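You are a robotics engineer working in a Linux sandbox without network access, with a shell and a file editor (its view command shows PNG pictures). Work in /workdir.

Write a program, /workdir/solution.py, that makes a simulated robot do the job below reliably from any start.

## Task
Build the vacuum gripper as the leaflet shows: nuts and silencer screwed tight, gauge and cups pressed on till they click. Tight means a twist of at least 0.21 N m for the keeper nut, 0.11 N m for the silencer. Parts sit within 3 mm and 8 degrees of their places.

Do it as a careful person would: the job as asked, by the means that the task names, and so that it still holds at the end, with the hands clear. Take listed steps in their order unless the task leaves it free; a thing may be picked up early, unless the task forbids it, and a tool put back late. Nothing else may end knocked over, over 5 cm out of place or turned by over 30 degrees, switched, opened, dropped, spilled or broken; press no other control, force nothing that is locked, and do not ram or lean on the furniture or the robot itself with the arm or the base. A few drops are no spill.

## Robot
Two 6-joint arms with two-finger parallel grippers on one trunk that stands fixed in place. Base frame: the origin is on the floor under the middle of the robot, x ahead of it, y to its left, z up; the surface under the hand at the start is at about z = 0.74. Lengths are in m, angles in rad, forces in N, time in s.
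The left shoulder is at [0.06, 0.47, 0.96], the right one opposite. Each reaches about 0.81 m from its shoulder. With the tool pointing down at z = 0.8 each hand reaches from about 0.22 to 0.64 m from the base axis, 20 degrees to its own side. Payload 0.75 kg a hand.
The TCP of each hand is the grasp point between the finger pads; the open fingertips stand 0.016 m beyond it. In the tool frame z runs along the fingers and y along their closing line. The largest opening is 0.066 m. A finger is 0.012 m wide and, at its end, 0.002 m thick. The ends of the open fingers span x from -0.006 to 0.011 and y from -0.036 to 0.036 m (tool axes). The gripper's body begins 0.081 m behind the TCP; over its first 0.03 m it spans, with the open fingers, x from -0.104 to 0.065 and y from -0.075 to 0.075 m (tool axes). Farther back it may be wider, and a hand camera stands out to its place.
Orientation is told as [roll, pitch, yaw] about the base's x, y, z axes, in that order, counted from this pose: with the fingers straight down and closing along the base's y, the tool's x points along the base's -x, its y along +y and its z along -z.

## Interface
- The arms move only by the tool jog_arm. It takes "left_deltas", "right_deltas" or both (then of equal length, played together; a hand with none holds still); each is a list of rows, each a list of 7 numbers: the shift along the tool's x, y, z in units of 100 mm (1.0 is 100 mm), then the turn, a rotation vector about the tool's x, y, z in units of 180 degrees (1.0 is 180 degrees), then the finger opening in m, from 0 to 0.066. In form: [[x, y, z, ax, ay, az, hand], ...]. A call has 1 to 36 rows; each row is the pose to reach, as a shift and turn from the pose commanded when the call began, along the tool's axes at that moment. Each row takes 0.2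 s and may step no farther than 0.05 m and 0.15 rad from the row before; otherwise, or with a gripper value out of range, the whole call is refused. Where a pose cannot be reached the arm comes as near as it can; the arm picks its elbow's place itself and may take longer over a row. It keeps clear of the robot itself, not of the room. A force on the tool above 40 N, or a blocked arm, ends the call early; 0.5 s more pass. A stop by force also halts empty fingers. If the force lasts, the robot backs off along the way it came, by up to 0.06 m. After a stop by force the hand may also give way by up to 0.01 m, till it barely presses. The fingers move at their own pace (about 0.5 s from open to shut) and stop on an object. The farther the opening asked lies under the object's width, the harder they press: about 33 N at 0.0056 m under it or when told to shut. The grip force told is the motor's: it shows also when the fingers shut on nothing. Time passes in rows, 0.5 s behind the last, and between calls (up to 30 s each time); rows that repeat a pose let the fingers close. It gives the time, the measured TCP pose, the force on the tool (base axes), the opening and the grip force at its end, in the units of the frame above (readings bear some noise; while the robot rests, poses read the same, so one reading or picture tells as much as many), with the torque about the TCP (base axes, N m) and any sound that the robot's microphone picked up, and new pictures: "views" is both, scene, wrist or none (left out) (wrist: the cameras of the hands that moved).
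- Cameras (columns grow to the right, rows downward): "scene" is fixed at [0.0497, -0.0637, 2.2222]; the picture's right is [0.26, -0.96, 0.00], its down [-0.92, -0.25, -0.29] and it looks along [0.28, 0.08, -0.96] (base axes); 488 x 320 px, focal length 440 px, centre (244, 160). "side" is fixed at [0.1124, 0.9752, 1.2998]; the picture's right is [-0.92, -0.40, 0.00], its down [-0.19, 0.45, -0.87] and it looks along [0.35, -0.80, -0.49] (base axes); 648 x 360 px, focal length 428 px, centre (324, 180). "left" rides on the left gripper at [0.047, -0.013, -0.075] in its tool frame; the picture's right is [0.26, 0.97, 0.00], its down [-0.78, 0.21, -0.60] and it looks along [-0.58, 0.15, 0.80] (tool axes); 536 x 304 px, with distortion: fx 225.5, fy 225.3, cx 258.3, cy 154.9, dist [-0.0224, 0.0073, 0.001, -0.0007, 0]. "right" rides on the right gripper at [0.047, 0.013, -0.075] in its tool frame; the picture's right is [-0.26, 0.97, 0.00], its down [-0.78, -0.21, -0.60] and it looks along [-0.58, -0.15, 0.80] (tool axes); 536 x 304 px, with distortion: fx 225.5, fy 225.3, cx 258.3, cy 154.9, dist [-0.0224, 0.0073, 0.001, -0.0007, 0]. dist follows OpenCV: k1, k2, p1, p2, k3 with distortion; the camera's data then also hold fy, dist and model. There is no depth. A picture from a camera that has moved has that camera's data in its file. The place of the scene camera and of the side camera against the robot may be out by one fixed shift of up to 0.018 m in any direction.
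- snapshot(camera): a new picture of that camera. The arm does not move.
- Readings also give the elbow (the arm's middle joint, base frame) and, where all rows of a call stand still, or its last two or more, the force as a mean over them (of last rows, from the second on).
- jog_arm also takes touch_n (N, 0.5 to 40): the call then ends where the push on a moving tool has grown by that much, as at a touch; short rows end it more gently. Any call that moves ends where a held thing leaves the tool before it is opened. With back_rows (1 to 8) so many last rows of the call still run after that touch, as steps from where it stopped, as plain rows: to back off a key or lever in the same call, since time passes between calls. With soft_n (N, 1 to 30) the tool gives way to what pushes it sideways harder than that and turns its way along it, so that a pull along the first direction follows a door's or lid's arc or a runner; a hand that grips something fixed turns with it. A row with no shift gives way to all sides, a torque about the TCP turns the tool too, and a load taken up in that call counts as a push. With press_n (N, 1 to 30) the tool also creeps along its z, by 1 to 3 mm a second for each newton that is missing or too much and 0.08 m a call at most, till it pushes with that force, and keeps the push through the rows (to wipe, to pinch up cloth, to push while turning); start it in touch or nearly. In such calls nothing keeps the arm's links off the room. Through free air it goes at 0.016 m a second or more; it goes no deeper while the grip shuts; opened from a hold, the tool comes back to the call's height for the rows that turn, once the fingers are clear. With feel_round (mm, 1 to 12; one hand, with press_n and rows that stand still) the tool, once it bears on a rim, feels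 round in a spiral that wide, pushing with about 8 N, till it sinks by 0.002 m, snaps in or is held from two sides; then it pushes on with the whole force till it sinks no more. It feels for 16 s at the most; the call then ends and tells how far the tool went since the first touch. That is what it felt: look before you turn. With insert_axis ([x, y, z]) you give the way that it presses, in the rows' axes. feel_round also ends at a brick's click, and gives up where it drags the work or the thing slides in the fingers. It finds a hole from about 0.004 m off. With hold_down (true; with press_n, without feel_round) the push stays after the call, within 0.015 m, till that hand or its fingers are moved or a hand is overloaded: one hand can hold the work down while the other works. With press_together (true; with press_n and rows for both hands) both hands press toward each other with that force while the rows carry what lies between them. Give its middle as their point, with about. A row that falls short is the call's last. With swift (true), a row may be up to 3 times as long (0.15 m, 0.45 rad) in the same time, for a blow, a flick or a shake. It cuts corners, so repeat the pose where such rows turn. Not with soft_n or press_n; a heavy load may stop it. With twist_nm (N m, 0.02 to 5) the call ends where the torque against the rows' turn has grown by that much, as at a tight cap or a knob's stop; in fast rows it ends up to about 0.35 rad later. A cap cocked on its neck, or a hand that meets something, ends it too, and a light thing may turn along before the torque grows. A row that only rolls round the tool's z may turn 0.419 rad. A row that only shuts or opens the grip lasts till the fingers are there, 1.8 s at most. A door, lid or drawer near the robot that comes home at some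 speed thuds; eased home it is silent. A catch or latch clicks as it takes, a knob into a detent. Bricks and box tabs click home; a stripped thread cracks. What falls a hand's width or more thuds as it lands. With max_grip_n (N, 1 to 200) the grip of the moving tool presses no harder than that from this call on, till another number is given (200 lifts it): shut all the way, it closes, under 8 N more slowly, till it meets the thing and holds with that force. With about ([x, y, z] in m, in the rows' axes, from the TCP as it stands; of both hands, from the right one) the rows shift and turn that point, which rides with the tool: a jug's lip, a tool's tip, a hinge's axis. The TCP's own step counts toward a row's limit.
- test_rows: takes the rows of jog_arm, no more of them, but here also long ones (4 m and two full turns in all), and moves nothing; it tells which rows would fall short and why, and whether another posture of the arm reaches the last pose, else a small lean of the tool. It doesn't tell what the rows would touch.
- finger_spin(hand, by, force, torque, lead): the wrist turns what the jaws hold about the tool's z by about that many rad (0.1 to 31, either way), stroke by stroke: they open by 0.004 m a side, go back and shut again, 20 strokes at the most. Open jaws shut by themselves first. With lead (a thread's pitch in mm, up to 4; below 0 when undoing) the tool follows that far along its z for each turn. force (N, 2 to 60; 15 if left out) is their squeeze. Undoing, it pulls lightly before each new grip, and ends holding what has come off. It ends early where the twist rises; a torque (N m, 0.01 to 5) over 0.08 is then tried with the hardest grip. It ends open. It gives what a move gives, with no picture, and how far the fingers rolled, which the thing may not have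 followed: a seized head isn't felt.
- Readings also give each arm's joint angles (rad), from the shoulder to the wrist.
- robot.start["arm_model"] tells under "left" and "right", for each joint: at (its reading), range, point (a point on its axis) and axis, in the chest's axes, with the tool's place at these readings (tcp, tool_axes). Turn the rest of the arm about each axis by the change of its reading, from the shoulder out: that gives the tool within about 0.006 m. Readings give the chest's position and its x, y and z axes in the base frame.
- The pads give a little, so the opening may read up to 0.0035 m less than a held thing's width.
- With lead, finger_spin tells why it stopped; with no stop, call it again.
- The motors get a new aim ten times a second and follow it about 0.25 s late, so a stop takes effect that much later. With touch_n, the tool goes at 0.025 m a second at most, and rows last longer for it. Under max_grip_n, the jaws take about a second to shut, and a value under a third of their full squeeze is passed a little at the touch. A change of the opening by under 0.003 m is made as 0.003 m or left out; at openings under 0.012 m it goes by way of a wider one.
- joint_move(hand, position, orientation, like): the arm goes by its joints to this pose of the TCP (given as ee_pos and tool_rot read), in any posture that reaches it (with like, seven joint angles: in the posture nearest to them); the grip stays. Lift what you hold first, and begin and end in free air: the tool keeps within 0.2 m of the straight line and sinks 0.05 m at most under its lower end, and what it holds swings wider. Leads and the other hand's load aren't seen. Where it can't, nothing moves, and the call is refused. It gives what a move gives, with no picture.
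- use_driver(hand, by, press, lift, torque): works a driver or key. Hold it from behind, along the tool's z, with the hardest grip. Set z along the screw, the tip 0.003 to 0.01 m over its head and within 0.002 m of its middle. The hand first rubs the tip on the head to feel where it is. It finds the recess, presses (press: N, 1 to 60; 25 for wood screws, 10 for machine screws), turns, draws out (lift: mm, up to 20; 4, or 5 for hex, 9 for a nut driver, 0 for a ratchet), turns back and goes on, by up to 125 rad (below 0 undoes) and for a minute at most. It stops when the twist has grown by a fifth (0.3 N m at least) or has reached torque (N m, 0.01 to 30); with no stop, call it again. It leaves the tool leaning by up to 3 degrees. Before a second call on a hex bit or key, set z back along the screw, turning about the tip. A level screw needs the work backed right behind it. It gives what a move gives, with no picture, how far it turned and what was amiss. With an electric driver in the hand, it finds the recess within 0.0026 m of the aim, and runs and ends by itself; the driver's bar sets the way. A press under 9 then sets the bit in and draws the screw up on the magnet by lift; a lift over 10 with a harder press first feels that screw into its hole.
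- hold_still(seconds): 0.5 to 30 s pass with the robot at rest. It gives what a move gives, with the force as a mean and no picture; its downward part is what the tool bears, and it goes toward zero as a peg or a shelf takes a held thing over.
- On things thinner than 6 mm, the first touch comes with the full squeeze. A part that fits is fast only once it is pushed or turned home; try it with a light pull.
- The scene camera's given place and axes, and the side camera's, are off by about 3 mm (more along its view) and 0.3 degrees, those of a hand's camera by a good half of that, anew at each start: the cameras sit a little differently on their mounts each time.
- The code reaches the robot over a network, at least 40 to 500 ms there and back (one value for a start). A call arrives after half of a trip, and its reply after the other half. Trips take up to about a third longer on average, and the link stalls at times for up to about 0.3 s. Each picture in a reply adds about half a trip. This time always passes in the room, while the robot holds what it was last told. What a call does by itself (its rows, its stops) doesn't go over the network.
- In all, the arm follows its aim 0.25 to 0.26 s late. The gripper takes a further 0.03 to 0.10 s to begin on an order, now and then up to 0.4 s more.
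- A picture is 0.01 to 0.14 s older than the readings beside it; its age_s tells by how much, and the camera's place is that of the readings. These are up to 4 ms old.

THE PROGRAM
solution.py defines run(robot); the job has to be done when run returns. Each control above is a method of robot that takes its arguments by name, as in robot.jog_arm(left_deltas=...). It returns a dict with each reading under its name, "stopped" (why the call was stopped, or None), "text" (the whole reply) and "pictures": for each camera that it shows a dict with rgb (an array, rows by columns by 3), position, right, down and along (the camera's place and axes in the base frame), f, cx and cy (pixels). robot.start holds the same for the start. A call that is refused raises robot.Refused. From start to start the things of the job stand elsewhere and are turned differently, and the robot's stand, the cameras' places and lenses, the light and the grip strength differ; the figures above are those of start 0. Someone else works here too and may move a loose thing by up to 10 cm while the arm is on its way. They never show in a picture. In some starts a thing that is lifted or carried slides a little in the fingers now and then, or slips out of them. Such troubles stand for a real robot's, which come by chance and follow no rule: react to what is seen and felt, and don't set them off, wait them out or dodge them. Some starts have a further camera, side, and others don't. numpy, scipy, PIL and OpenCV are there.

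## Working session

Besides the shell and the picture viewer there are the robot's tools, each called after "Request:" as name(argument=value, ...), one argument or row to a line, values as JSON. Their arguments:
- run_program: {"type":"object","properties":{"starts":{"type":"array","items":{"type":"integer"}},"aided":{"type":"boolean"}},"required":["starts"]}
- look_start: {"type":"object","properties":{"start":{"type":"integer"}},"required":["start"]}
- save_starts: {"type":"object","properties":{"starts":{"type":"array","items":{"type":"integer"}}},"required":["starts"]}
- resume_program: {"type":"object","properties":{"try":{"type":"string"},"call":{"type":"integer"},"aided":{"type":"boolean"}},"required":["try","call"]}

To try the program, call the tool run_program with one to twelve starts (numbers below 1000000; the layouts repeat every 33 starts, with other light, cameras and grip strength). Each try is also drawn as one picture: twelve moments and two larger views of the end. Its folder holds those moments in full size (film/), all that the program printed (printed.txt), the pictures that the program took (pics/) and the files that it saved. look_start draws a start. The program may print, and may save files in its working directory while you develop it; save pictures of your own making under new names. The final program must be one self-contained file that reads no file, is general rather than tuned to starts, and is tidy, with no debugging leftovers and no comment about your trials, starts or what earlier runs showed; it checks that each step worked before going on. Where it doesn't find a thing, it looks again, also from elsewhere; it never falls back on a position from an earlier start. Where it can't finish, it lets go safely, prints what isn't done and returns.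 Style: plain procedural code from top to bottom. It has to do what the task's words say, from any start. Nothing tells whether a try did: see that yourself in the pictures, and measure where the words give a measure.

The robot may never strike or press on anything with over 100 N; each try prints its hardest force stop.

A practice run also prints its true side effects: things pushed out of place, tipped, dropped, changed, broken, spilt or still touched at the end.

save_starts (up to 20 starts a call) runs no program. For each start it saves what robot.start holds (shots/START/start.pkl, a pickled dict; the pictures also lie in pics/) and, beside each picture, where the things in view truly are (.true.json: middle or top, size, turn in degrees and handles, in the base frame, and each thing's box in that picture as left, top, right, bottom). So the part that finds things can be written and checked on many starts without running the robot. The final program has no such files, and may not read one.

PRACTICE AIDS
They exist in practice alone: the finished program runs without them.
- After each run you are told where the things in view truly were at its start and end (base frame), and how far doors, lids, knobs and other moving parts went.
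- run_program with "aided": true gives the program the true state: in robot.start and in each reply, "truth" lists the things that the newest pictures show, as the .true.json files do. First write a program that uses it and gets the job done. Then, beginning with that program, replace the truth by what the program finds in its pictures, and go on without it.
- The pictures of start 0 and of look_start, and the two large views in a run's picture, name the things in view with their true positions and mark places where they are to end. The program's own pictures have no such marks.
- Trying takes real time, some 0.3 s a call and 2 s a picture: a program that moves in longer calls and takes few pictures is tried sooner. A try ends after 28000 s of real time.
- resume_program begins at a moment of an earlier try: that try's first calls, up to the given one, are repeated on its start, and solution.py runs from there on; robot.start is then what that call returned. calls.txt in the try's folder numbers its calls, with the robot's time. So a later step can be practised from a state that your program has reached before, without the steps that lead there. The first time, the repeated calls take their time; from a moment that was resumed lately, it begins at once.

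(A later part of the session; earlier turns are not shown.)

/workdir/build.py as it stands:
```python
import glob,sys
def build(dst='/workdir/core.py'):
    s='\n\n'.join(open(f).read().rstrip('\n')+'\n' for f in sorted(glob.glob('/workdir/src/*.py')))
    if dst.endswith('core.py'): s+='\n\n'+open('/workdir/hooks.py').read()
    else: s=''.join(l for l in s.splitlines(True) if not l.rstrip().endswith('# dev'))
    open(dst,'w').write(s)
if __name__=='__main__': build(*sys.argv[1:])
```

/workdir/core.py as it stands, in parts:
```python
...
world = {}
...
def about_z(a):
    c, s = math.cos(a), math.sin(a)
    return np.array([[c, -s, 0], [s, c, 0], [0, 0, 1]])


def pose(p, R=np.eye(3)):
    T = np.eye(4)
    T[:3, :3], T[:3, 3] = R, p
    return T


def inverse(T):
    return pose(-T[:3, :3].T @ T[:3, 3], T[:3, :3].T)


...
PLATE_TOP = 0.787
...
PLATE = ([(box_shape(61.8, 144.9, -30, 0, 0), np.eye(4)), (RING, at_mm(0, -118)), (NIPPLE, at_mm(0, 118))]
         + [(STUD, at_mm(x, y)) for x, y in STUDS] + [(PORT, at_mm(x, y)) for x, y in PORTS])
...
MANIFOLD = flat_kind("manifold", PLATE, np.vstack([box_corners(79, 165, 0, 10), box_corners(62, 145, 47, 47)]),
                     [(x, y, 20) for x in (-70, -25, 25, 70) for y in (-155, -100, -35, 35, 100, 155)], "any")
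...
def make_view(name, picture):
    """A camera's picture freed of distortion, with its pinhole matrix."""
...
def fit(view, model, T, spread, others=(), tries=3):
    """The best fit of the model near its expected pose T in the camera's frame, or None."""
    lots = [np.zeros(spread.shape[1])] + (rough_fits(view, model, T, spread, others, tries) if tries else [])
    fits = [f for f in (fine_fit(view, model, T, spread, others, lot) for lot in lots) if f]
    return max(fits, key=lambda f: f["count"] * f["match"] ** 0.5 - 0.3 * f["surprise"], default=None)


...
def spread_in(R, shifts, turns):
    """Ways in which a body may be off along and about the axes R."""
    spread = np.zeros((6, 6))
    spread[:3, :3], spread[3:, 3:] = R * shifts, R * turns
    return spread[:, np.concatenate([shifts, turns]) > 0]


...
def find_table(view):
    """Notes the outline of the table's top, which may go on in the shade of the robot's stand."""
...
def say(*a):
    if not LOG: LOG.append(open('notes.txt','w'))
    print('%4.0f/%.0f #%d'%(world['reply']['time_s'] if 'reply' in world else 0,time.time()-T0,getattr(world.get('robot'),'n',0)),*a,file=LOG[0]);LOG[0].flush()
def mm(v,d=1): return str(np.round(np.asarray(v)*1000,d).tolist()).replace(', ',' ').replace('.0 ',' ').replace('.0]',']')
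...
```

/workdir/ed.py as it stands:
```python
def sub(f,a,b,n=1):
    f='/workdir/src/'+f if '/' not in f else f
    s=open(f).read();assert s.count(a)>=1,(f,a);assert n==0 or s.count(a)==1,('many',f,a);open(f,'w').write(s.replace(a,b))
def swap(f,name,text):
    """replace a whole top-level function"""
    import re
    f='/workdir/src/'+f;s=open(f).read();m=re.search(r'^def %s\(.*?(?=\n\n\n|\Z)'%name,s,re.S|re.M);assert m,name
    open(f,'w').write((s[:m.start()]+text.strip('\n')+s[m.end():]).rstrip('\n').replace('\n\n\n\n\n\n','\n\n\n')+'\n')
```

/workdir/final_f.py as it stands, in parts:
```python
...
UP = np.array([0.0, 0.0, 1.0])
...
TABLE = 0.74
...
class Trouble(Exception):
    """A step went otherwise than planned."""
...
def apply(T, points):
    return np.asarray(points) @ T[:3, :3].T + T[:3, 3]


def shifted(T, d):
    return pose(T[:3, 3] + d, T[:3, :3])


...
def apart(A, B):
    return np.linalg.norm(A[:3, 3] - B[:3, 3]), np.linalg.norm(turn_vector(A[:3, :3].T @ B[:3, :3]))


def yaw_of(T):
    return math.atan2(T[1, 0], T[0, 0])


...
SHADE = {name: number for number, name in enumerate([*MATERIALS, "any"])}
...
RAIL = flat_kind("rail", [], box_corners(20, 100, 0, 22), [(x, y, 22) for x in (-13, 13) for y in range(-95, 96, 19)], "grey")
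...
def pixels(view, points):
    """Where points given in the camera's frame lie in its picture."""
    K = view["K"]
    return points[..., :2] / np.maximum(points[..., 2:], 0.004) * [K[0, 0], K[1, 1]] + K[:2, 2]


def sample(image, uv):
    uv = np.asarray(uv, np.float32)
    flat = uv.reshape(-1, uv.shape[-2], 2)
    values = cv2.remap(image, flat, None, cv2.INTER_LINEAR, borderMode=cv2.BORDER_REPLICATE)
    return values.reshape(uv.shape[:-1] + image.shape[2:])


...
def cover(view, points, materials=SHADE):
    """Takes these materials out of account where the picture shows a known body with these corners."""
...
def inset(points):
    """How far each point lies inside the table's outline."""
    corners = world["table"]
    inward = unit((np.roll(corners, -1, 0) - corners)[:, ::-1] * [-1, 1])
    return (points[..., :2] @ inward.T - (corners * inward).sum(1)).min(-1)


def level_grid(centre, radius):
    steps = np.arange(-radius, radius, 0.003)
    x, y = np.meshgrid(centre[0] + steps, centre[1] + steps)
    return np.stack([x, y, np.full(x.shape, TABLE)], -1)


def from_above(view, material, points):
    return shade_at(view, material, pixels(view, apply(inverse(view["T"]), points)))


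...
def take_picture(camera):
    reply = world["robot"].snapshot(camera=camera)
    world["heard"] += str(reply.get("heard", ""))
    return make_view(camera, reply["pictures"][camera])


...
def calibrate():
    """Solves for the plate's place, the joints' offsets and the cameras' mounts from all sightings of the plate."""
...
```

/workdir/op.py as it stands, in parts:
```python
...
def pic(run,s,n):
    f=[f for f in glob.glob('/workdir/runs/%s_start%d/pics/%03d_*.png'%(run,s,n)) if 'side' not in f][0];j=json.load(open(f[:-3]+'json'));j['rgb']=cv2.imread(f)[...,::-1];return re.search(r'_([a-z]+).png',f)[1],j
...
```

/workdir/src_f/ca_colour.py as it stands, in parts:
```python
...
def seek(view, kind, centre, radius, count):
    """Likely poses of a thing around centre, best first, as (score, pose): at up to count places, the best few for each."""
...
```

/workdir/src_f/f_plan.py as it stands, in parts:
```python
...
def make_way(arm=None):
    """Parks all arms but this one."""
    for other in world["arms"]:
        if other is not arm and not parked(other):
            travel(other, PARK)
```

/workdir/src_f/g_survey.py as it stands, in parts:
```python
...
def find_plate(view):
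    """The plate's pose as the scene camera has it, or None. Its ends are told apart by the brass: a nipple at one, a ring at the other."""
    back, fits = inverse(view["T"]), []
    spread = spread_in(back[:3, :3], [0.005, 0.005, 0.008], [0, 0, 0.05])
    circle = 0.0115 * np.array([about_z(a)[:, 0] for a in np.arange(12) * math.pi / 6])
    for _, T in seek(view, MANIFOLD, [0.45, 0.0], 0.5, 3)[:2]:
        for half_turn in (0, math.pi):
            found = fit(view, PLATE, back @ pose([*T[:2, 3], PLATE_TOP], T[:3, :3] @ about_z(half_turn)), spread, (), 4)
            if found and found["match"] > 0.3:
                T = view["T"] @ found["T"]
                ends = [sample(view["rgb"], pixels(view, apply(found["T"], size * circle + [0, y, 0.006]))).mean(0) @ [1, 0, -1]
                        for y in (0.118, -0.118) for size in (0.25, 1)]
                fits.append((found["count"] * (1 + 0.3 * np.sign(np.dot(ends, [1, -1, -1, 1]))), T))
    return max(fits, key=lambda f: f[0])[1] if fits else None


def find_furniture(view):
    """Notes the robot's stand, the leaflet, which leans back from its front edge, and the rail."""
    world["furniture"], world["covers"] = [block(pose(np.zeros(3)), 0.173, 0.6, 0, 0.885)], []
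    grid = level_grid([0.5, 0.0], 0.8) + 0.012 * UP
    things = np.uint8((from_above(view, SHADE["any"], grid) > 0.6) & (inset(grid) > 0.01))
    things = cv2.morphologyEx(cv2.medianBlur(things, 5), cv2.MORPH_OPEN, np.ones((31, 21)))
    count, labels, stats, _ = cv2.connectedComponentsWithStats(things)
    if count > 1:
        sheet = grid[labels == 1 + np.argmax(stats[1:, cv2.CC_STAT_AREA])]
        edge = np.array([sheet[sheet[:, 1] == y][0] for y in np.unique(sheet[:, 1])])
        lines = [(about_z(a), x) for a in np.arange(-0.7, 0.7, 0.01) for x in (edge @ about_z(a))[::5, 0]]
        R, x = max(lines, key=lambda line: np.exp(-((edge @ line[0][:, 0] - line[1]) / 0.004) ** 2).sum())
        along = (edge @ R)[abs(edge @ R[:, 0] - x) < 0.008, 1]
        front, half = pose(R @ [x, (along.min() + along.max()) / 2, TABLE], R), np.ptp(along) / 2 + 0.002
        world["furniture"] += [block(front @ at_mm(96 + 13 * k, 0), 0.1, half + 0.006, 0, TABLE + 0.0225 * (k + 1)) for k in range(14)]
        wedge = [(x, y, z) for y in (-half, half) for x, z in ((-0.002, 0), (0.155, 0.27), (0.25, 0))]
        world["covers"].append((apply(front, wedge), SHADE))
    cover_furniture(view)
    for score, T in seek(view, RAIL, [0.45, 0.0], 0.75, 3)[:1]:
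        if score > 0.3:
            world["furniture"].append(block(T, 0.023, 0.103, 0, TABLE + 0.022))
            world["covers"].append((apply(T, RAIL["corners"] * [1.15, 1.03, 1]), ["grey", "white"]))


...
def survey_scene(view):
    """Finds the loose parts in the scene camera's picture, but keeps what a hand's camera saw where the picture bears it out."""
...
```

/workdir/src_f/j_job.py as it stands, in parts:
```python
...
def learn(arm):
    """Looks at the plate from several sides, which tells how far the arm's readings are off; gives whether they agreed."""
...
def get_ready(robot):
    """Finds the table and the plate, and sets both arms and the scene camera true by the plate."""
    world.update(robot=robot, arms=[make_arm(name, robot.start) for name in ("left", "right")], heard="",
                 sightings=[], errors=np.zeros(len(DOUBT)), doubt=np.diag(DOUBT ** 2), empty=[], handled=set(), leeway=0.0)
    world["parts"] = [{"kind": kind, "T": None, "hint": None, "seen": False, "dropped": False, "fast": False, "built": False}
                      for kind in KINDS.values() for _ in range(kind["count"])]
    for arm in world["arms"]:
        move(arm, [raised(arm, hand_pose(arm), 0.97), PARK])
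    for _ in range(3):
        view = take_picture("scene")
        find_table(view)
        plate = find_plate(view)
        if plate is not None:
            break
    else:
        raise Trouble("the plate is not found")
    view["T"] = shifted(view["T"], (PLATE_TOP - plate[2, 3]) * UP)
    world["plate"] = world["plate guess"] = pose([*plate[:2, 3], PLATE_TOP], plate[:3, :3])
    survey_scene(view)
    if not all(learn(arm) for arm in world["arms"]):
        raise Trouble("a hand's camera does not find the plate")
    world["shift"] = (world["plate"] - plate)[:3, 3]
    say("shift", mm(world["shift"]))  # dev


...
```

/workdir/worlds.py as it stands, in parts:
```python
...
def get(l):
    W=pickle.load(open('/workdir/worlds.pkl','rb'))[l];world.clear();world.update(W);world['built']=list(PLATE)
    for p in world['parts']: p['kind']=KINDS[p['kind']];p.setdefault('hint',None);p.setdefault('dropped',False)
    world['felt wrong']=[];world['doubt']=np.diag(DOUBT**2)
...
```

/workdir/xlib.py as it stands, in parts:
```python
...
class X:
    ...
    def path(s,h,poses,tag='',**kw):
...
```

View /workdir/v/m.png

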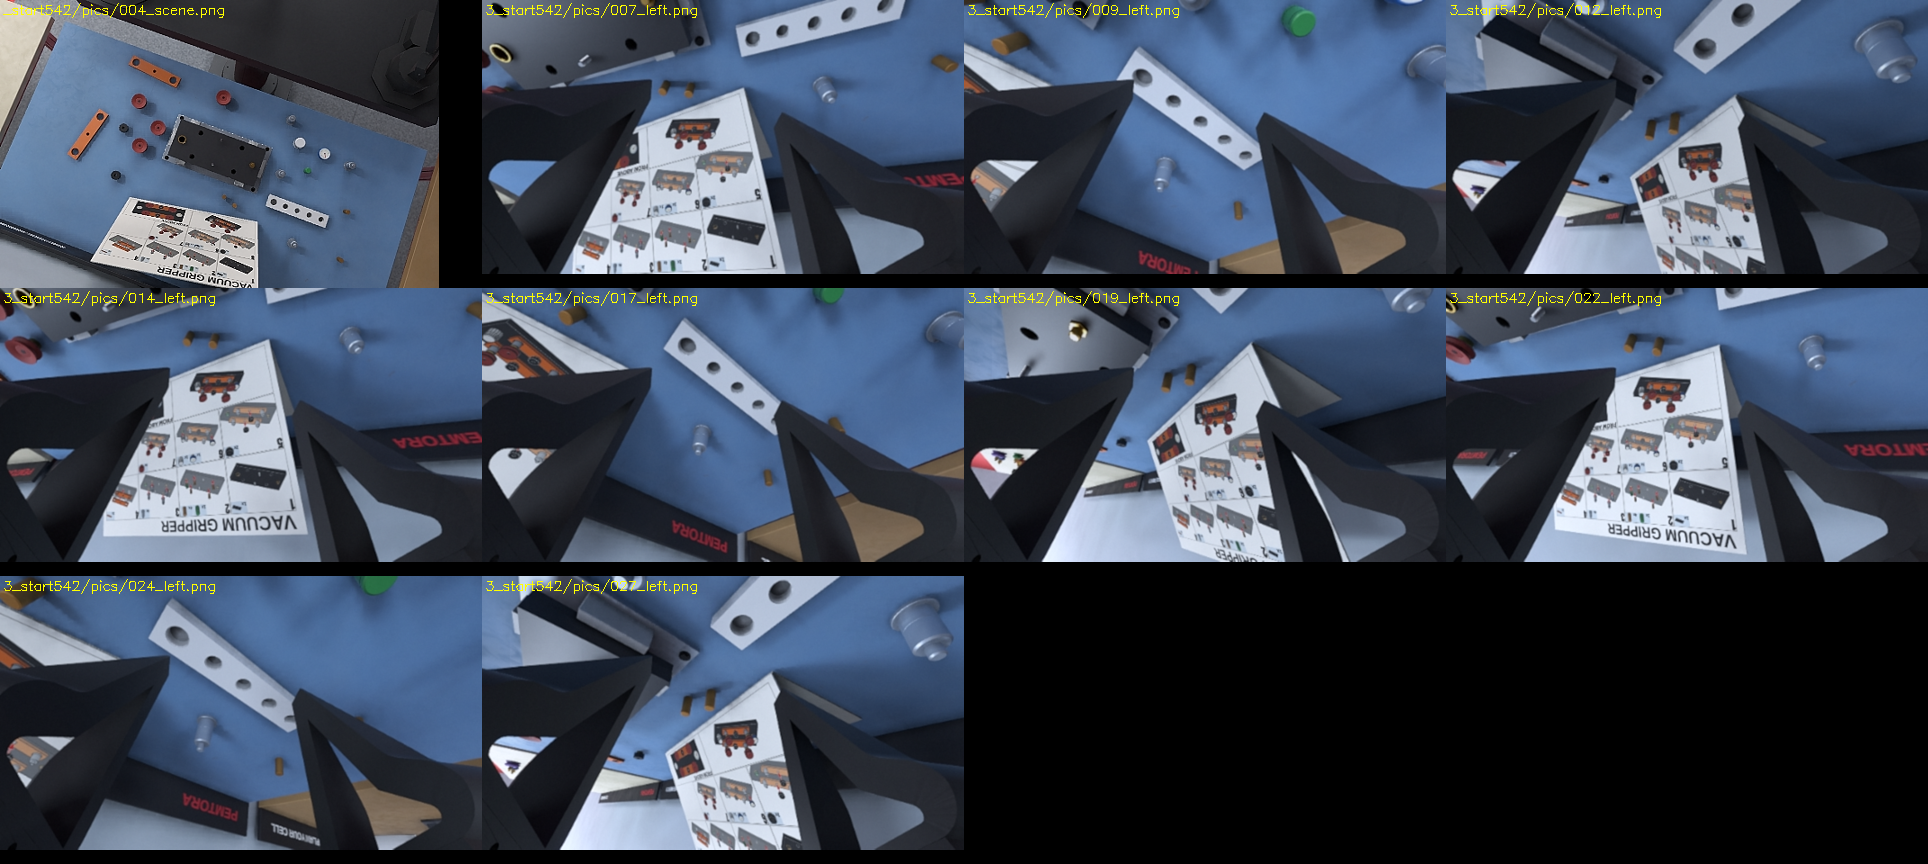

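```bash
cd /workdir && cat src/ca_colour.py; cat > fp.py <<'EOF'
from op import *
import core,sys,pickle
core.SHOW[0]=False;core.say=lambda *a:None
def first_scenes():
    out={}
    for d in sorted(glob.glob('/workdir/runs/0[2-4]*_start*')):
        run,s=re.search(r'/(\d+)_start(\d+)',d).groups();N=sorted(int(re.search(r'/(\d+)_scene',f)[1]) for f in glob.glob(d+'/pics/*_scene.png'))
        if len(N)>1 and N[1]<8: out[int(s)]=(run,int(s),N[1])
    return list(out.values())
def view_of(run,s,n):
    get(s%33);P=world.pop('plate');world.pop('table colours',None);v=make_view('scene',pic(run,s,n)[1]);find_table(v);return v,P
def cands(run,s,n):
    view,P=view_of(run,s,n);back=inverse(view['T']);spread=spread_in(back[:3,:3],[0.005,0.005,0.008],[0,0,0.05]);rows=[]
    for score,T in seek(view,MANIFOLD,[0.45,0.0],0.5,3)[:4]:
        f=[fit(view,PLATE,back@pose([*T[:2,3],PLATE_TOP],T[:3,:3]@about_z(h)),spread,(),4) for h in(0,math.pi)]
        rows.append('%s %.2f [%s] '%('*' if np.linalg.norm((T-P)[:2,3])<0.04 else ' ',score,mm(T[:2,3],0))+' '.join('%.2f/%d'%(x['match'],x['count']) if x else '-' for x in f))
    print(s,' | '.join(rows),flush=True)
if __name__=='__main__':
    L=first_scenes();print(len(L))
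    for x in L:
        if x[1] in(542,543,509,410): cands(*x)
EOF
time python fp.py
```

```text
# ---------------------------------------------------- telling things by colour

def shades(view):
    """For each material, how likely each pixel shows it; grey takes in white, and any is all but the table."""
    if "shades" not in view:
        colours = view["rgb"][view["free"] > 0][::5]
        blue = colours[(colours[:, 2] > 1.3 * colours[:, 0] + 3) & (colours[:, 2] > colours[:, 1]) & (colours[:, 1] > colours[:, 0])]
        tables = world.setdefault("table colours", {})
        if len(blue) > 0.15 * len(colours) or view["name"] not in tables:
            tables[view["name"]] = np.median(blue if len(blue) else colours, 0)
        logs = np.log((cv2.GaussianBlur(view["rgb"], (0, 0), 0.5).clip(0) + 8) / (tables[view["name"]] + 8))
        features = logs[..., [0, 2, 1]] - logs[..., 1:2] * np.float32([1, 1, 0])
        maps = np.array([sum(np.exp(-0.5 * (((features - tint[:3]) / tint[3:]) ** 2).sum(2)) / tint[3:].prod()
                             for tint in np.float32(tints)) for tints in MATERIALS.values()])
        maps /= maps.sum(0) + 1
        maps[SHADE["grey"]] += maps[SHADE["white"]]
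        view["shades"] = np.concatenate([maps, 1 - maps[:1]]) * view["free"]
    return view["shades"]


def cover(view, points, materials=SHADE):
    """Takes these materials out of account where the picture shows a known body with these corners."""
    points = apply(inverse(view["T"]), points)
    if points[:, 2].max() > 0.02:
        mask, hull = np.zeros(view["free"].shape, np.uint8), cv2.convexHull(np.rint(pixels(view, points)).astype(np.int32))
        cv2.fillConvexPoly(mask, hull, 1)
        cv2.polylines(mask, [hull], True, 1, 3)
        for material in materials:
            shades(view)[SHADE[material]][mask > 0] = 0


def shade_at(view, material, uv):
    h, w = view["free"].shape
    return shades(view)[material, np.rint(uv[..., 1]).clip(0, h - 1).astype(int), np.rint(uv[..., 0]).clip(0, w - 1).astype(int)]


def colour_fit(view, kind, T, reach=0.0):
    """The best place within reach of T for a thing by the colours on it and around it, as (score, pose)."""
    B, paint = inverse(view["T"]) @ T, kind["paint"]
    points = apply(B, paint[:, :3])
    weight = np.maximum(0, -(paint[:, 3:6] @ B[:3, :3].T * unit(points)).sum(1))
    points, materials, weight = points[weight > 0], paint[weight > 0, 6].astype(int), weight[weight > 0]
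    hull = cv2.convexHull(pixels(view, apply(B, kind["corners"])).astype(np.float32))[:, 0]
    sides = np.roll(hull, -1, 0) - hull
    around = hull + sides / 2 + 1.7 * unit(sides[:, ::-1] * [1, -1])
    around = np.vstack([around - sides / 3, around, around + sides / 3])
    lengths = np.tile(np.linalg.norm(sides, axis=1), 3)
    steps = np.linspace(-reach, reach, 9 if reach else 1)
    shifts = np.array([(x, y, 0) for x in steps for y in steps])
    centre = points.mean(0) if len(points) else B[:3, 3]
    moves = (pixels(view, centre + shifts @ view["T"][:3, :3]) - pixels(view, centre))[:, None]
    inside = shade_at(view, materials, pixels(view, points) + moves) @ weight / (weight.sum() + 1e-9)
    outside = shade_at(view, int(paint[-1, 6]), around + moves) @ lengths / (lengths.sum() + 1e-9)
    score = inside - 0.6 * outside
    best = np.argmax(score - 2 * np.linalg.norm(shifts, axis=1))
    return score[best], shifted(T, shifts[best])


def floor_under(points):
    """The height of the table or the plate under each point."""
    if "plate" not in world:
        return np.full(points.shape[:-1], TABLE)
    local = abs(apply(inverse(world["plate"]), points))
    return np.where((local[..., 0] < 0.062) & (local[..., 1] < 0.145), world["plate"][2, 3], TABLE)


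def inset(points):
    """How far each point lies inside the table's outline."""
    corners = world["table"]
    inward = unit((np.roll(corners, -1, 0) - corners)[:, ::-1] * [-1, 1])
    return (points[..., :2] @ inward.T - (corners * inward).sum(1)).min(-1)


def level_grid(centre, radius):
    steps = np.arange(-radius, radius, 0.003)
    x, y = np.meshgrid(centre[0] + steps, centre[1] + steps)
    return np.stack([x, y, np.full(x.shape, TABLE)], -1)


def from_above(view, material, points):
    return shade_at(view, material, pixels(view, apply(inverse(view["T"]), points)))


def seek(view, kind, centre, radius, count):
    """Likely poses of a thing around centre, best first, as (score, pose): at up to count places, the best few for each."""
    grid = level_grid(centre, radius)
    grid[..., 2] = floor_under(grid)
    size, height = np.linalg.norm(kind["corners"][:, :2], axis=1).max(), kind["corners"][:, 2].max()
    seen = np.max([from_above(view, SHADE[name], grid + 0.7 * height * UP) for name in kind["materials"]], 0) * (inset(grid) > 0.008)
    if kind["round"]:
        strips = cv2.morphologyEx(cv2.dilate(seen, np.ones((3, 3))), cv2.MORPH_OPEN, np.ones((41, 1)), borderValue=0)
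        seen = np.maximum(seen - 1.5 * strips, 0)
    blur = (0.6 if kind["round"] else 0.4) * size / 0.003
    blob = cv2.GaussianBlur(seen, (0, 0), blur) - 0.7 * cv2.GaussianBlur(seen, (0, 0), 2.5 * blur)
    peaks = (blob == cv2.dilate(blob, np.ones((5, 5)))) & (blob > 0.04) & (inset(grid) > 0.012)
    poses = []
    for point in grid[peaks][np.argsort(-blob[peaks])[:count]]:
        fits = sorted((colour_fit(view, kind, shifted(rest, point), 0.006 + 0.2 * size) for rest in kind["rests"]), key=lambda f: -f[0])
        standing = [f for f in fits[3:] if abs(f[1][2, 2]) > 0.99 and kind["round"]]
        poses += [colour_fit(view, kind, T, 0.002 + 0.03 * size) for _, T in fits[:3] + standing]
    poses = [(score, T) for score, T in poses if inset(apply(T, height / 2 * UP)) > 0.008]
    return sorted(poses, key=lambda f: -f[0] - 0.2 * upright(f[1]))
156
509 * 0.99 [[500 2]] 0.76/187 0.63/156 | * 0.71 [[484 7]] 0.71/176 0.60/148 |   0.71 [[756 59]] 0.41/100 0.48/118 |   0.71 [[758 62]] 0.42/102 0.47/114
542   0.63 [[770 -52]] 0.43/115 0.43/114 |   0.62 [[749 68]] 0.53/143 0.53/142 |   0.60 [[767 -34]] 0.45/120 0.48/128 |   0.59 [[751 66]] 0.50/132 0.52/140
543 * 1.00 [[479 3]] 0.85/202 0.72/171 | * 0.74 [[493 -3]] 0.72/170 0.85/201 | * 0.71 [[491 1]] 0.85/201 0.72/171 |   0.70 [[755 52]] 0.42/101 0.42/100
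real	0m9.898s
user	0m7.421s
sys	0m0.422s
```

```bash
cd /workdir && cat > fp2.py <<'EOF'
from fp import *
def peaks(view,kind=MANIFOLD):
    grid=level_grid([0.45,0],0.5);size,height=np.linalg.norm(kind["corners"][:, :2], axis=1).max(), kind["corners"][:, 2].max()
    seen=from_above(view,SHADE['any'],grid+0.7*height*UP)*(inset(grid)>0.008);blur=0.4*size/0.003
    blob=cv2.GaussianBlur(seen,(0,0),blur)-0.7*cv2.GaussianBlur(seen,(0,0),2.5*blur)
    pk=(blob==cv2.dilate(blob,np.ones((5,5))))&(blob>0.04)&(inset(grid)>0.012)
    return grid[pk][np.argsort(-blob[pk])],np.sort(blob[pk])[::-1],seen,blob
L=first_scenes()
for x in L:
    if x[1]==542:
        v,P=view_of(*x);g,b,seen,blob=peaks(v);print(mm(P[:2,3]),[(mm(p[:2],0),round(float(q),2)) for p,q in zip(g,b)])
        cv2.imwrite('v/m.png',cv2.resize(np.uint8(np.hstack([seen,(blob*2).clip(0,1)])*255),None,fx=2,fy=2))
from collections import Counter
C=Counter();far=[]
for x in L:
    v,P=view_of(*x);g,b,_,_=peaks(v);d=np.linalg.norm(g[:,:2]-P[:2,3],axis=1);k=int(np.argmin(d));C[(k,len(g))]+=1;far.append((round(float(d[k]),3),x[1]))
print(C,sorted(far)[-8:])
EOF
time python fp2.py
```

```text
[495.9 -5] [('[760 70]', 0.48), ('[781 -41]', 0.47), ('[778 -23]', 0.47), ('[490 1]', 0.46), ('[322 -293]', 0.14), ('[571 -425]', 0.13)]
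Counter({(1, 4): 48, (1, 3): 25, (2, 5): 22, (2, 6): 17, (2, 4): 15, (1, 5): 6, (1, 2): 5, (1, 6): 4, (0, 3): 4, (0, 4): 2, (2, 3): 2, (0, 6): 1, (3, 7): 1, (0, 5): 1, (2, 7): 1, (1, 7): 1, (3, 6): 1}) [(0.036, 406), (0.036, 538), (0.037, 126), (0.037, 171), (0.037, 332), (0.044, 530), (0.046, 109), (0.056, 423)]
real	0m38.588s
user	0m35.600s
sys	0m0.443s
```

View /workdir/v/m.png

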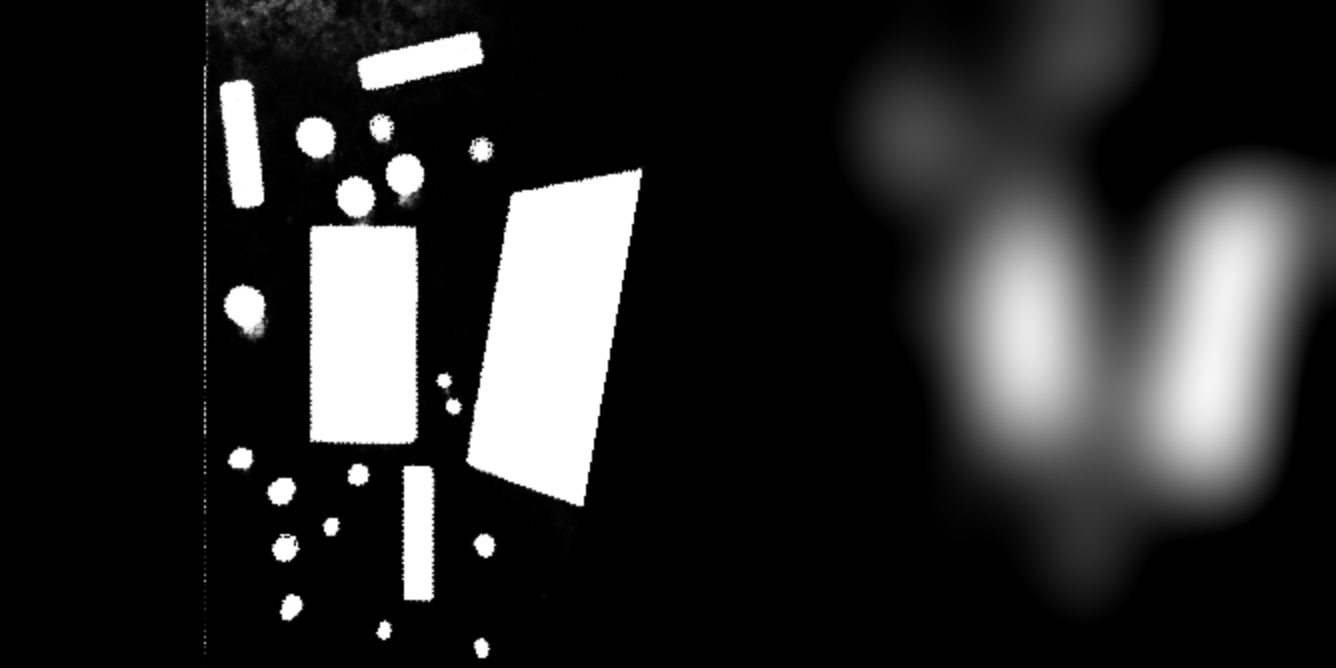

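```bash
cd /workdir && cat > /tmp/e3.py <<'EOF'
import sys; sys.path.insert(0,'/workdir')
from ed import *
sub('g_survey.py','for _, T in seek(view, MANIFOLD, [0.45, 0.0], 0.5, 3)[:2]:','for _, T in seek(view, MANIFOLD, [0.45, 0.0], 0.5, 12)[:2]:')
sub('g_survey.py','seek(view, RAIL, [0.45, 0.0], 0.75, 3)[:1]','seek(view, RAIL, [0.45, 0.0], 0.75, 8)[:1]')
EOF
python /tmp/e3.py && python build.py && cat > fp3.py <<'EOF'
from fp import *
L=first_scenes()[int(sys.argv[1])::2]
for x in L:
    view,P=view_of(*x);c=seek(view,MANIFOLD,[0.45,0.0],0.5,12);T=find_plate(view)
    other=max([s for s,C in c if np.linalg.norm((C-P)[:2,3])>0.1],default=0)
    back=inverse(view['T']);f=fit(view,PLATE,back@T,spread_in(back[:3,:3],[0.005,0.005,0.008],[0,0,0.05]),(),0)
    view['T']=shifted(view['T'],UP*(PLATE_TOP-T[2,3]));T[2,3]=PLATE_TOP;world['plate']=T
    cover(view, apply(shifted(world["plate"], (TABLE - PLATE_TOP) * UP), MANIFOLD["corners"]), ["grey", "white", "black", "any"])
    keep=core.seek;got=[]
    def spy(v,k,*a):
        got.append([keep(v,k,*a[:-1],n)[:1] for n in(3,8)]);return keep(v,k,*a)
    core.seek=spy;find_furniture(view);core.seek=keep
    r3,r8=[g[0] if g else (0,np.eye(4)) for g in got[0]]
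    print(x[1],'%.2f %.2f %.2f %.0f %.3f'%(c[0][0],other,f['match'],1000*np.linalg.norm((T-P)[:2,3]),abs((yaw_of(T)-yaw_of(P)+math.pi)%(2*math.pi)-math.pi)),'%.2f %.2f %.0f'%(r3[0],r8[0],1000*np.linalg.norm((r3[1]-r8[1])[:2,3])),flush=True)
EOF
(timeout 560 python fp3.py 0 > v/p1.txt & timeout 560 python fp3.py 1 > v/p2.txt; wait); cat v/p1.txt v/p2.txt > v/p.txt; wc -l v/p.txt; echo "start score other match dist yaw rail3 rail8 raildiff"; echo lowest score; sort -k2 -n v/p.txt | head -8; echo highest other; sort -k3 -n v/p.txt | tail -4; echo lowest match; sort -k4 -n v/p.txt | head -5; echo dist; sort -k5 -n v/p.txt | tail -4; echo yaw; sort -k6 -n v/p.txt | tail -4; echo rail; sort -k8 -n v/p.txt | head -5; sort -k9 -n v/p.txt | tail -4; grep ^542 v/p.txt
```

```text
156 v/p.txt
start score other match dist yaw rail3 rail8 raildiff
lowest score
127 0.78 0.59 0.88 11 0.004 0.99 0.99 0
160 0.79 0.62 0.84 9 0.010 0.99 0.99 0
186 0.79 0.73 0.87 8 0.006 1.00 1.00 0
144 0.80 0.70 0.82 6 0.001 0.94 0.94 0
507 0.80 0.63 0.85 9 0.007 0.99 0.99 0
202 0.83 0.71 0.74 17 0.003 1.00 1.00 0
539 0.84 0.63 0.87 10 0.005 1.00 1.00 0
429 0.89 0.63 0.86 8 0.007 1.00 1.00 0
highest other
537 0.98 0.71 0.79 6 0.001 1.00 1.00 0
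545 0.99 0.71 0.79 14 0.006 1.00 1.00 0
99 0.96 0.71 0.80 13 0.011 1.00 1.00 0
186 0.79 0.73 0.87 8 0.006 1.00 1.00 0
lowest match
202 0.83 0.71 0.74 17 0.003 1.00 1.00 0
180 0.96 0.70 0.75 0 0.000 0.99 0.99 0
207 0.99 0.64 0.75 3 0.000 1.00 1.00 0
504 0.98 0.64 0.75 7 0.007 1.00 1.00 0
520 0.96 0.71 0.75 6 0.003 1.00 1.00 0
dist
512 0.92 0.62 0.87 22 0.005 0.99 0.99 0
530 0.97 0.71 0.79 22 0.003 1.00 1.00 0
341 0.99 0.70 0.86 25 0.004 1.00 1.00 0
109 0.99 0.63 0.76 28 0.003 1.00 1.00 0
yaw
511 0.98 0.67 0.81 14 0.012 0.99 0.99 0
516 0.98 0.71 0.77 4 0.012 0.99 0.99 0
330 0.97 0.71 0.79 7 0.015 1.00 1.00 0
343 0.95 0.71 0.76 19 0.016 0.99 0.99 0
rail
235 0.97 0.68 0.80 0 0.000 0.87 0.87 0
144 0.80 0.70 0.82 6 0.001 0.94 0.94 0
502 0.97 0.56 0.82 4 0.006 0.94 0.94 0
435 0.97 0.61 0.79 8 0.004 0.95 0.95 0
110 0.97 0.64 0.84 17 0.010 0.96 0.96 0
545 0.99 0.71 0.79 14 0.006 1.00 1.00 0
546 0.99 0.55 0.81 17 0.003 1.00 1.00 0
547 0.97 0.70 0.85 0 0.000 1.00 1.00 0
99 0.96 0.71 0.80 13 0.011 1.00 1.00 0
542 0.99 0.63 0.86 6 0.006 1.00 1.00 0
```

```bash
cd /workdir && grep -n "def make_way" -A14 src/f_plan.py; cat > /tmp/e4.py <<'EOF'
import sys; sys.path.insert(0,'/workdir')
from ed import *
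swap('g_survey.py','find_plate','''def find_plate(view, doubted=()):
    """The plate's pose as the scene camera has it, or None. Its ends are told apart by the brass: a nipple at one, a ring at the other.
    A place near a doubted pose counts for less."""
    back, fits = inverse(view["T"]), []
    spread = spread_in(back[:3, :3], [0.005, 0.005, 0.008], [0, 0, 0.05])
    circle = 0.0115 * np.array([about_z(a)[:, 0] for a in np.arange(12) * math.pi / 6])
    for _, guess in seek(view, MANIFOLD, [0.45, 0.0], 0.5, 12)[:12]:
        trust = 0.5 ** sum(apart(guess, other)[0] < 0.15 for other in doubted)
        for half_turn in (0, math.pi):
            found = fit(view, PLATE, back @ pose([*guess[:2, 3], PLATE_TOP], guess[:3, :3] @ about_z(half_turn)), spread, (), 4)
            if found and found["match"] > 0.3:
                ends = [sample(view["rgb"], pixels(view, apply(found["T"], size * circle + [0, y, 0.006]))).mean(0) @ [1, 0, -1]
                        for y in (0.118, -0.118) for size in (0.25, 1)]
                brass = 1 + 0.3 * np.sign(np.dot(ends, [1, -1, -1, 1]))
                fits.append((trust * brass * found["count"] * found["match"] ** 0.5, view["T"] @ found["T"]))
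    return max(fits, key=lambda f: f[0])[1] if fits else None
''')
sub('j_job.py','''    for _ in range(3):
        view = take_picture("scene")
        find_table(view)
        plate = find_plate(view)
        if plate is not None:
            break
    else:
        raise Trouble("the plate is not found")
    view["T"] = shifted(view["T"], (PLATE_TOP - plate[2, 3]) * UP)
    world["plate"] = world["plate guess"] = pose([*plate[:2, 3], PLATE_TOP], plate[:3, :3])
    survey_scene(view)
    if not all(learn(arm) for arm in world["arms"]):
        raise Trouble("a hand's camera does not find the plate")
    world["shift"] = (world["plate"] - plate)[:3, 3]
    say("shift", mm(world["shift"]))  # dev
''','''    doubted = []
    for _ in range(4):
        view = take_picture("scene")
        find_table(view)
        plate = find_plate(view, doubted)
        if plate is None:
            continue
        view["T"] = shifted(view["T"], (PLATE_TOP - plate[2, 3]) * UP)
        world["plate"] = world["plate guess"] = pose([*plate[:2, 3], PLATE_TOP], plate[:3, :3])
        survey_scene(view)
        if all(learn(arm) for arm in world["arms"]):
            world["shift"] = (world["plate"] - plate)[:3, 3]
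            say("shift", mm(world["shift"]))  # dev
            return
        make_way()
        doubted.append(plate)
        world["sightings"] = []
        calibrate()
    raise Trouble("the plate is not found")
''')
EOF
python /tmp/e4.py && python build.py && cat fake.py | head -70; (timeout 560 python fp3.py 0 > v/p1.txt & timeout 560 python fp3.py 1 > v/p2.txt; wait); cat v/p1.txt v/p2.txt > v/q.txt; wc -l v/q.txt; echo lowest match; sort -k4 -n v/q.txt | head -3; echo dist; sort -k5 -n v/q.txt | tail -3; echo yaw; sort -k6 -n v/q.txt | tail -3; echo rail; sort -k8 -n v/q.txt | head -2
```

```text
444:def make_way(arm=None):
445-    """Parks all arms but this one."""
446-    for other in world["arms"]:
447-        if other is not arm and not parked(other):
448-            travel(other, PARK)
"""a kinematic stand-in for control-flow tests: perfect arm, perception patched. python fake.py RUN START [fault rate] [seed]"""
import sys,os,numpy as np,math,time
from dev import *
import core,dev
class Refused(Exception): pass
class Fake:
    Refused=Refused
    def __init__(s,run,n,rate,seed):
        L=load(run,n);s.start=L[0]['r'];s.scene=[e for e in L if e['call']=='snapshot' and 'scene' in e['r']['pictures']][0]['r']['pictures']['scene']
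        s.A={h:core.make_arm(h,s.start) for h in('left','right')};s.t=0;s.op={h:0.066 for h in s.A};s.rate=rate;s.rng=np.random.default_rng(seed);s.turn=0
    def reply(s):
        r={'stopped':None,'text':'','time_s':s.t,'pictures':{}}
        for h,a in s.A.items():
            q=np.zeros(7);q[core.JOINTS]=a['q'];r.update({h+'_joint angles':q,h+'_opening':s.op[h],h+'_force':[0,0,0],h+'_ft_torque':[0,0,0],h+'_grasp_force':0})
        return r
    def jog_arm(s,left_deltas=None,right_deltas=None,**kw):
        out={}
        for h,rows in(('left',left_deltas),('right',right_deltas)):
            if rows is None: continue
            assert 1<=len(rows)<=36;a=s.A[h];T0=core.forward(a,a['command']);last=np.eye(4);W=[w for w in world['arms'] if w['name']==h][0];held=W['held']
            for r in rows:
                D=core.pose(np.array(r[:3])/10,core.turn(np.array(r[3:6])*math.pi));d,an=core.apart(last,D);assert d<=0.05 and an<=0.15 and 0<=r[6]<=0.066,(d,an,r);last=D
                q=core.solve(a,T0@D);assert q is not None;a['command']=q;pl=0.9*core.friction(q);c=q+core.sag(q);new=np.clip(a['q'],c-pl,c+pl);s.t+=0.2
                if held:
                    F=forward(a,new)@W['in hand'];k=held['kind']
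                    if floor_under(F[:3,3])>TABLE and F[2,3]<PLATE_TOP+(k['seat']/1000+0.005*(k['joint']=='thread')):
                        T=forward(a,new if 'twist_nm' in kw else a['q']);new=solve(a,shifted(T,UP*(PLATE_TOP+k['seat']/1000+0.005*(k['joint']=='thread')-(T@W['in hand'])[2,3])));out['heard']='snap'*(k['joint']=='snap' and s.rng.random()<0.5)
                elif r[6]==0 and not kw and s.op[h]==0:
                    T=forward(a,new);tip=apply(T,[0.006,0,0.016])
                    for p in world['parts']:
                        if p['T'] is not None and np.linalg.norm(p['T'][:2,3]-apply(forward(a,a['q']),[0.006,0,0.016])[:2])<0.008 and tip[2]<PLATE_TOP+p['kind']['seat']/1000+p['kind']['height']: T=forward(a,a['q']);new=solve(a,shifted(T,UP*(PLATE_TOP+p['kind']['seat']/1000+p['kind']['height']-apply(T,[0.006,0,0.016])[2])))
                a['q']=new
                if r[6]>0.004: s.op[h]=r[6]
                elif not held:
                    g=apply(forward(a,a['q']),GRIP);P=[p for p in world['parts'] if p['T'] is not None and np.linalg.norm(middle_of(p)-g)<0.05 and g[2]-0.004<apply(p['T'],p['kind']['corners'])[:,2].max()+0.002];P.sort(key=lambda p:np.linalg.norm(middle_of(p)-g))
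                    s.op[h]=P[0]['kind']['width']-0.001 if P else 0
            if held and s.rng.random()<s.rate/4: s.op[h]=0;out['stopped']='the thing left the tool'
            elif s.rng.random()<s.rate/10: out['stopped']='force';a['command']=a['q']-lag(a['q'],W['way'])
            if 'twist_nm' in kw and not held:
                s.turn+=1
                if s.turn>12: out['stopped']='the torque grew';a['command']=a['q']-lag(a['q'],W['way'])
            elif held: s.turn=0
        s.t+=0.7;return dict(s.reply(),**out)
    def snapshot(s,camera):
        s.t+=0.3;return {'pictures':{camera:s.scene if camera=='scene' else s.start['pictures'][camera]}}
if __name__=='__main__':
    os.makedirs('/tmp/sm',exist_ok=True);os.chdir('/tmp/sm');rate=float(sys.argv[3]) if len(sys.argv)>3 else 0
    F=Fake(sys.argv[1],int(sys.argv[2]),rate,int(sys.argv[4]) if len(sys.argv)>4 else 0);real=core.fit;SHOW[0]=False;realc=core.colour_fit
    def fit(view,model,T,spread,others=(),tries=3):
        if view['name']=='scene': return real(view,model,T,spread,others,tries)
        if F.rng.random()<rate: return None
        return dict(T=T,match=0.8,count=100,surprise=1,information=np.eye(6)*1e6,covariance=np.eye(6)*1e-8)
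    core.fit=fit;core.colour_fit=lambda view,kind,T,reach=0.0:realc(view,kind,T,reach) if view['name']=='scene' and not world['handled'] else (0.8,T)
    rs=core.survey_scene
    def survey_scene(view):
        if not world['sightings']: return rs(view)
        for p in world['parts']:
            if p['T'] is None:
                S=free_spots(p,world['arms'][:1] if F.rng.random()<0.5 else world['arms'][1:],6);R=p['kind']['rests'];p.update(T=S[F.rng.integers(len(S))]@R[F.rng.integers(len(R))],seen=False)
    core.survey_scene=survey_scene;fp=core.find_plate;core.find_plate=lambda v:None if world['sightings'] else fp(v)
    Logged.put=lambda s,*a:setattr(s,'n',s.n+1)
    dev_run(F)
156 v/q.txt
lowest match
202 0.83 0.71 0.74 17 0.006 1.00 1.00 0
180 0.96 0.70 0.75 0 0.000 0.99 0.99 0
207 0.99 0.64 0.75 3 0.000 1.00 1.00 0
dist
530 0.97 0.71 0.79 22 0.003 1.00 1.00 0
341 0.99 0.70 0.86 25 0.004 1.00 1.00 0
109 0.99 0.63 0.76 28 0.003 1.00 1.00 0
yaw
516 0.98 0.71 0.77 4 0.012 0.99 0.99 0
330 0.97 0.71 0.79 7 0.015 1.00 1.00 0
343 0.95 0.71 0.76 19 0.016 0.99 0.99 0
rail
235 0.97 0.68 0.80 0 0.000 0.87 0.87 0
144 0.80 0.70 0.82 6 0.002 0.91 0.91 0
```

```bash
cd /workdir && sed -i "s/core.find_plate=lambda v:None if world\['sightings'\] else fp(v)/core.find_plate=lambda v,d=():None if world['sightings'] else fp(v,d)/" fake.py && sed "s/^    dev_run(F)/    rl=core.learn;cnt=[0]\n    def learn(arm):\n        cnt[0]+=1;r=rl(arm);print('learn',arm['name'],mm(world['plate'][:2,3],0),r);return r and cnt[0]!=2\n    core.learn=learn;core.find_plate=lambda v,d=():(print('doubted',len(d)),fp(v))[1]\n    dev_run(F)/" fake.py > fake2.py && (timeout 400 python fake2.py 020 99 | tail -9) & (cd /workdir; sleep 1; timeout 400 python fake.py 020 109 0.04 3 | tail -2; python - <<'EOF'
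from fp import *
for x in first_scenes():
    if x[1]==542:
        v,P=view_of(*x);T=find_plate(v);print(mm(T[:3,3]),yaw_of(T),mm(find_plate(v,[pose([0.74,0.064,0.787])])[:3,3]),mm(find_plate(v,[T])[:3,3]))
EOF
); wait; python build.py solution.py && cp solution.py final_g.py && rm -rf src_g && cp -r src src_g; diff final_f.py final_g.py | grep -c '^[<>]'; grep -n -E "# dev|say\(|show\(|open\(|pickle|truth" solution.py; awk 'length>150' solution.py | wc -l; python -c "import ast;ast.parse(open('solution.py').read())"
```

```text
The vacuum gripper is built.
built 19 sim 1395 real 70 calls 828
[491.5 -0.8 782.6] 0.004096948532479947 [491.5 -0.8 782.6] [491.5 -0.8 782.6]
learn left [486 95] True
learn right [486 95] True
doubted 1
learn left [484 94] True
learn right [484 94] True
The nut is down and as tight as the fingers can turn it.
The nut is down and as tight as the fingers can turn it.
The vacuum gripper is built.
built 19 sim 1399 real 92 calls 833
44
0
```

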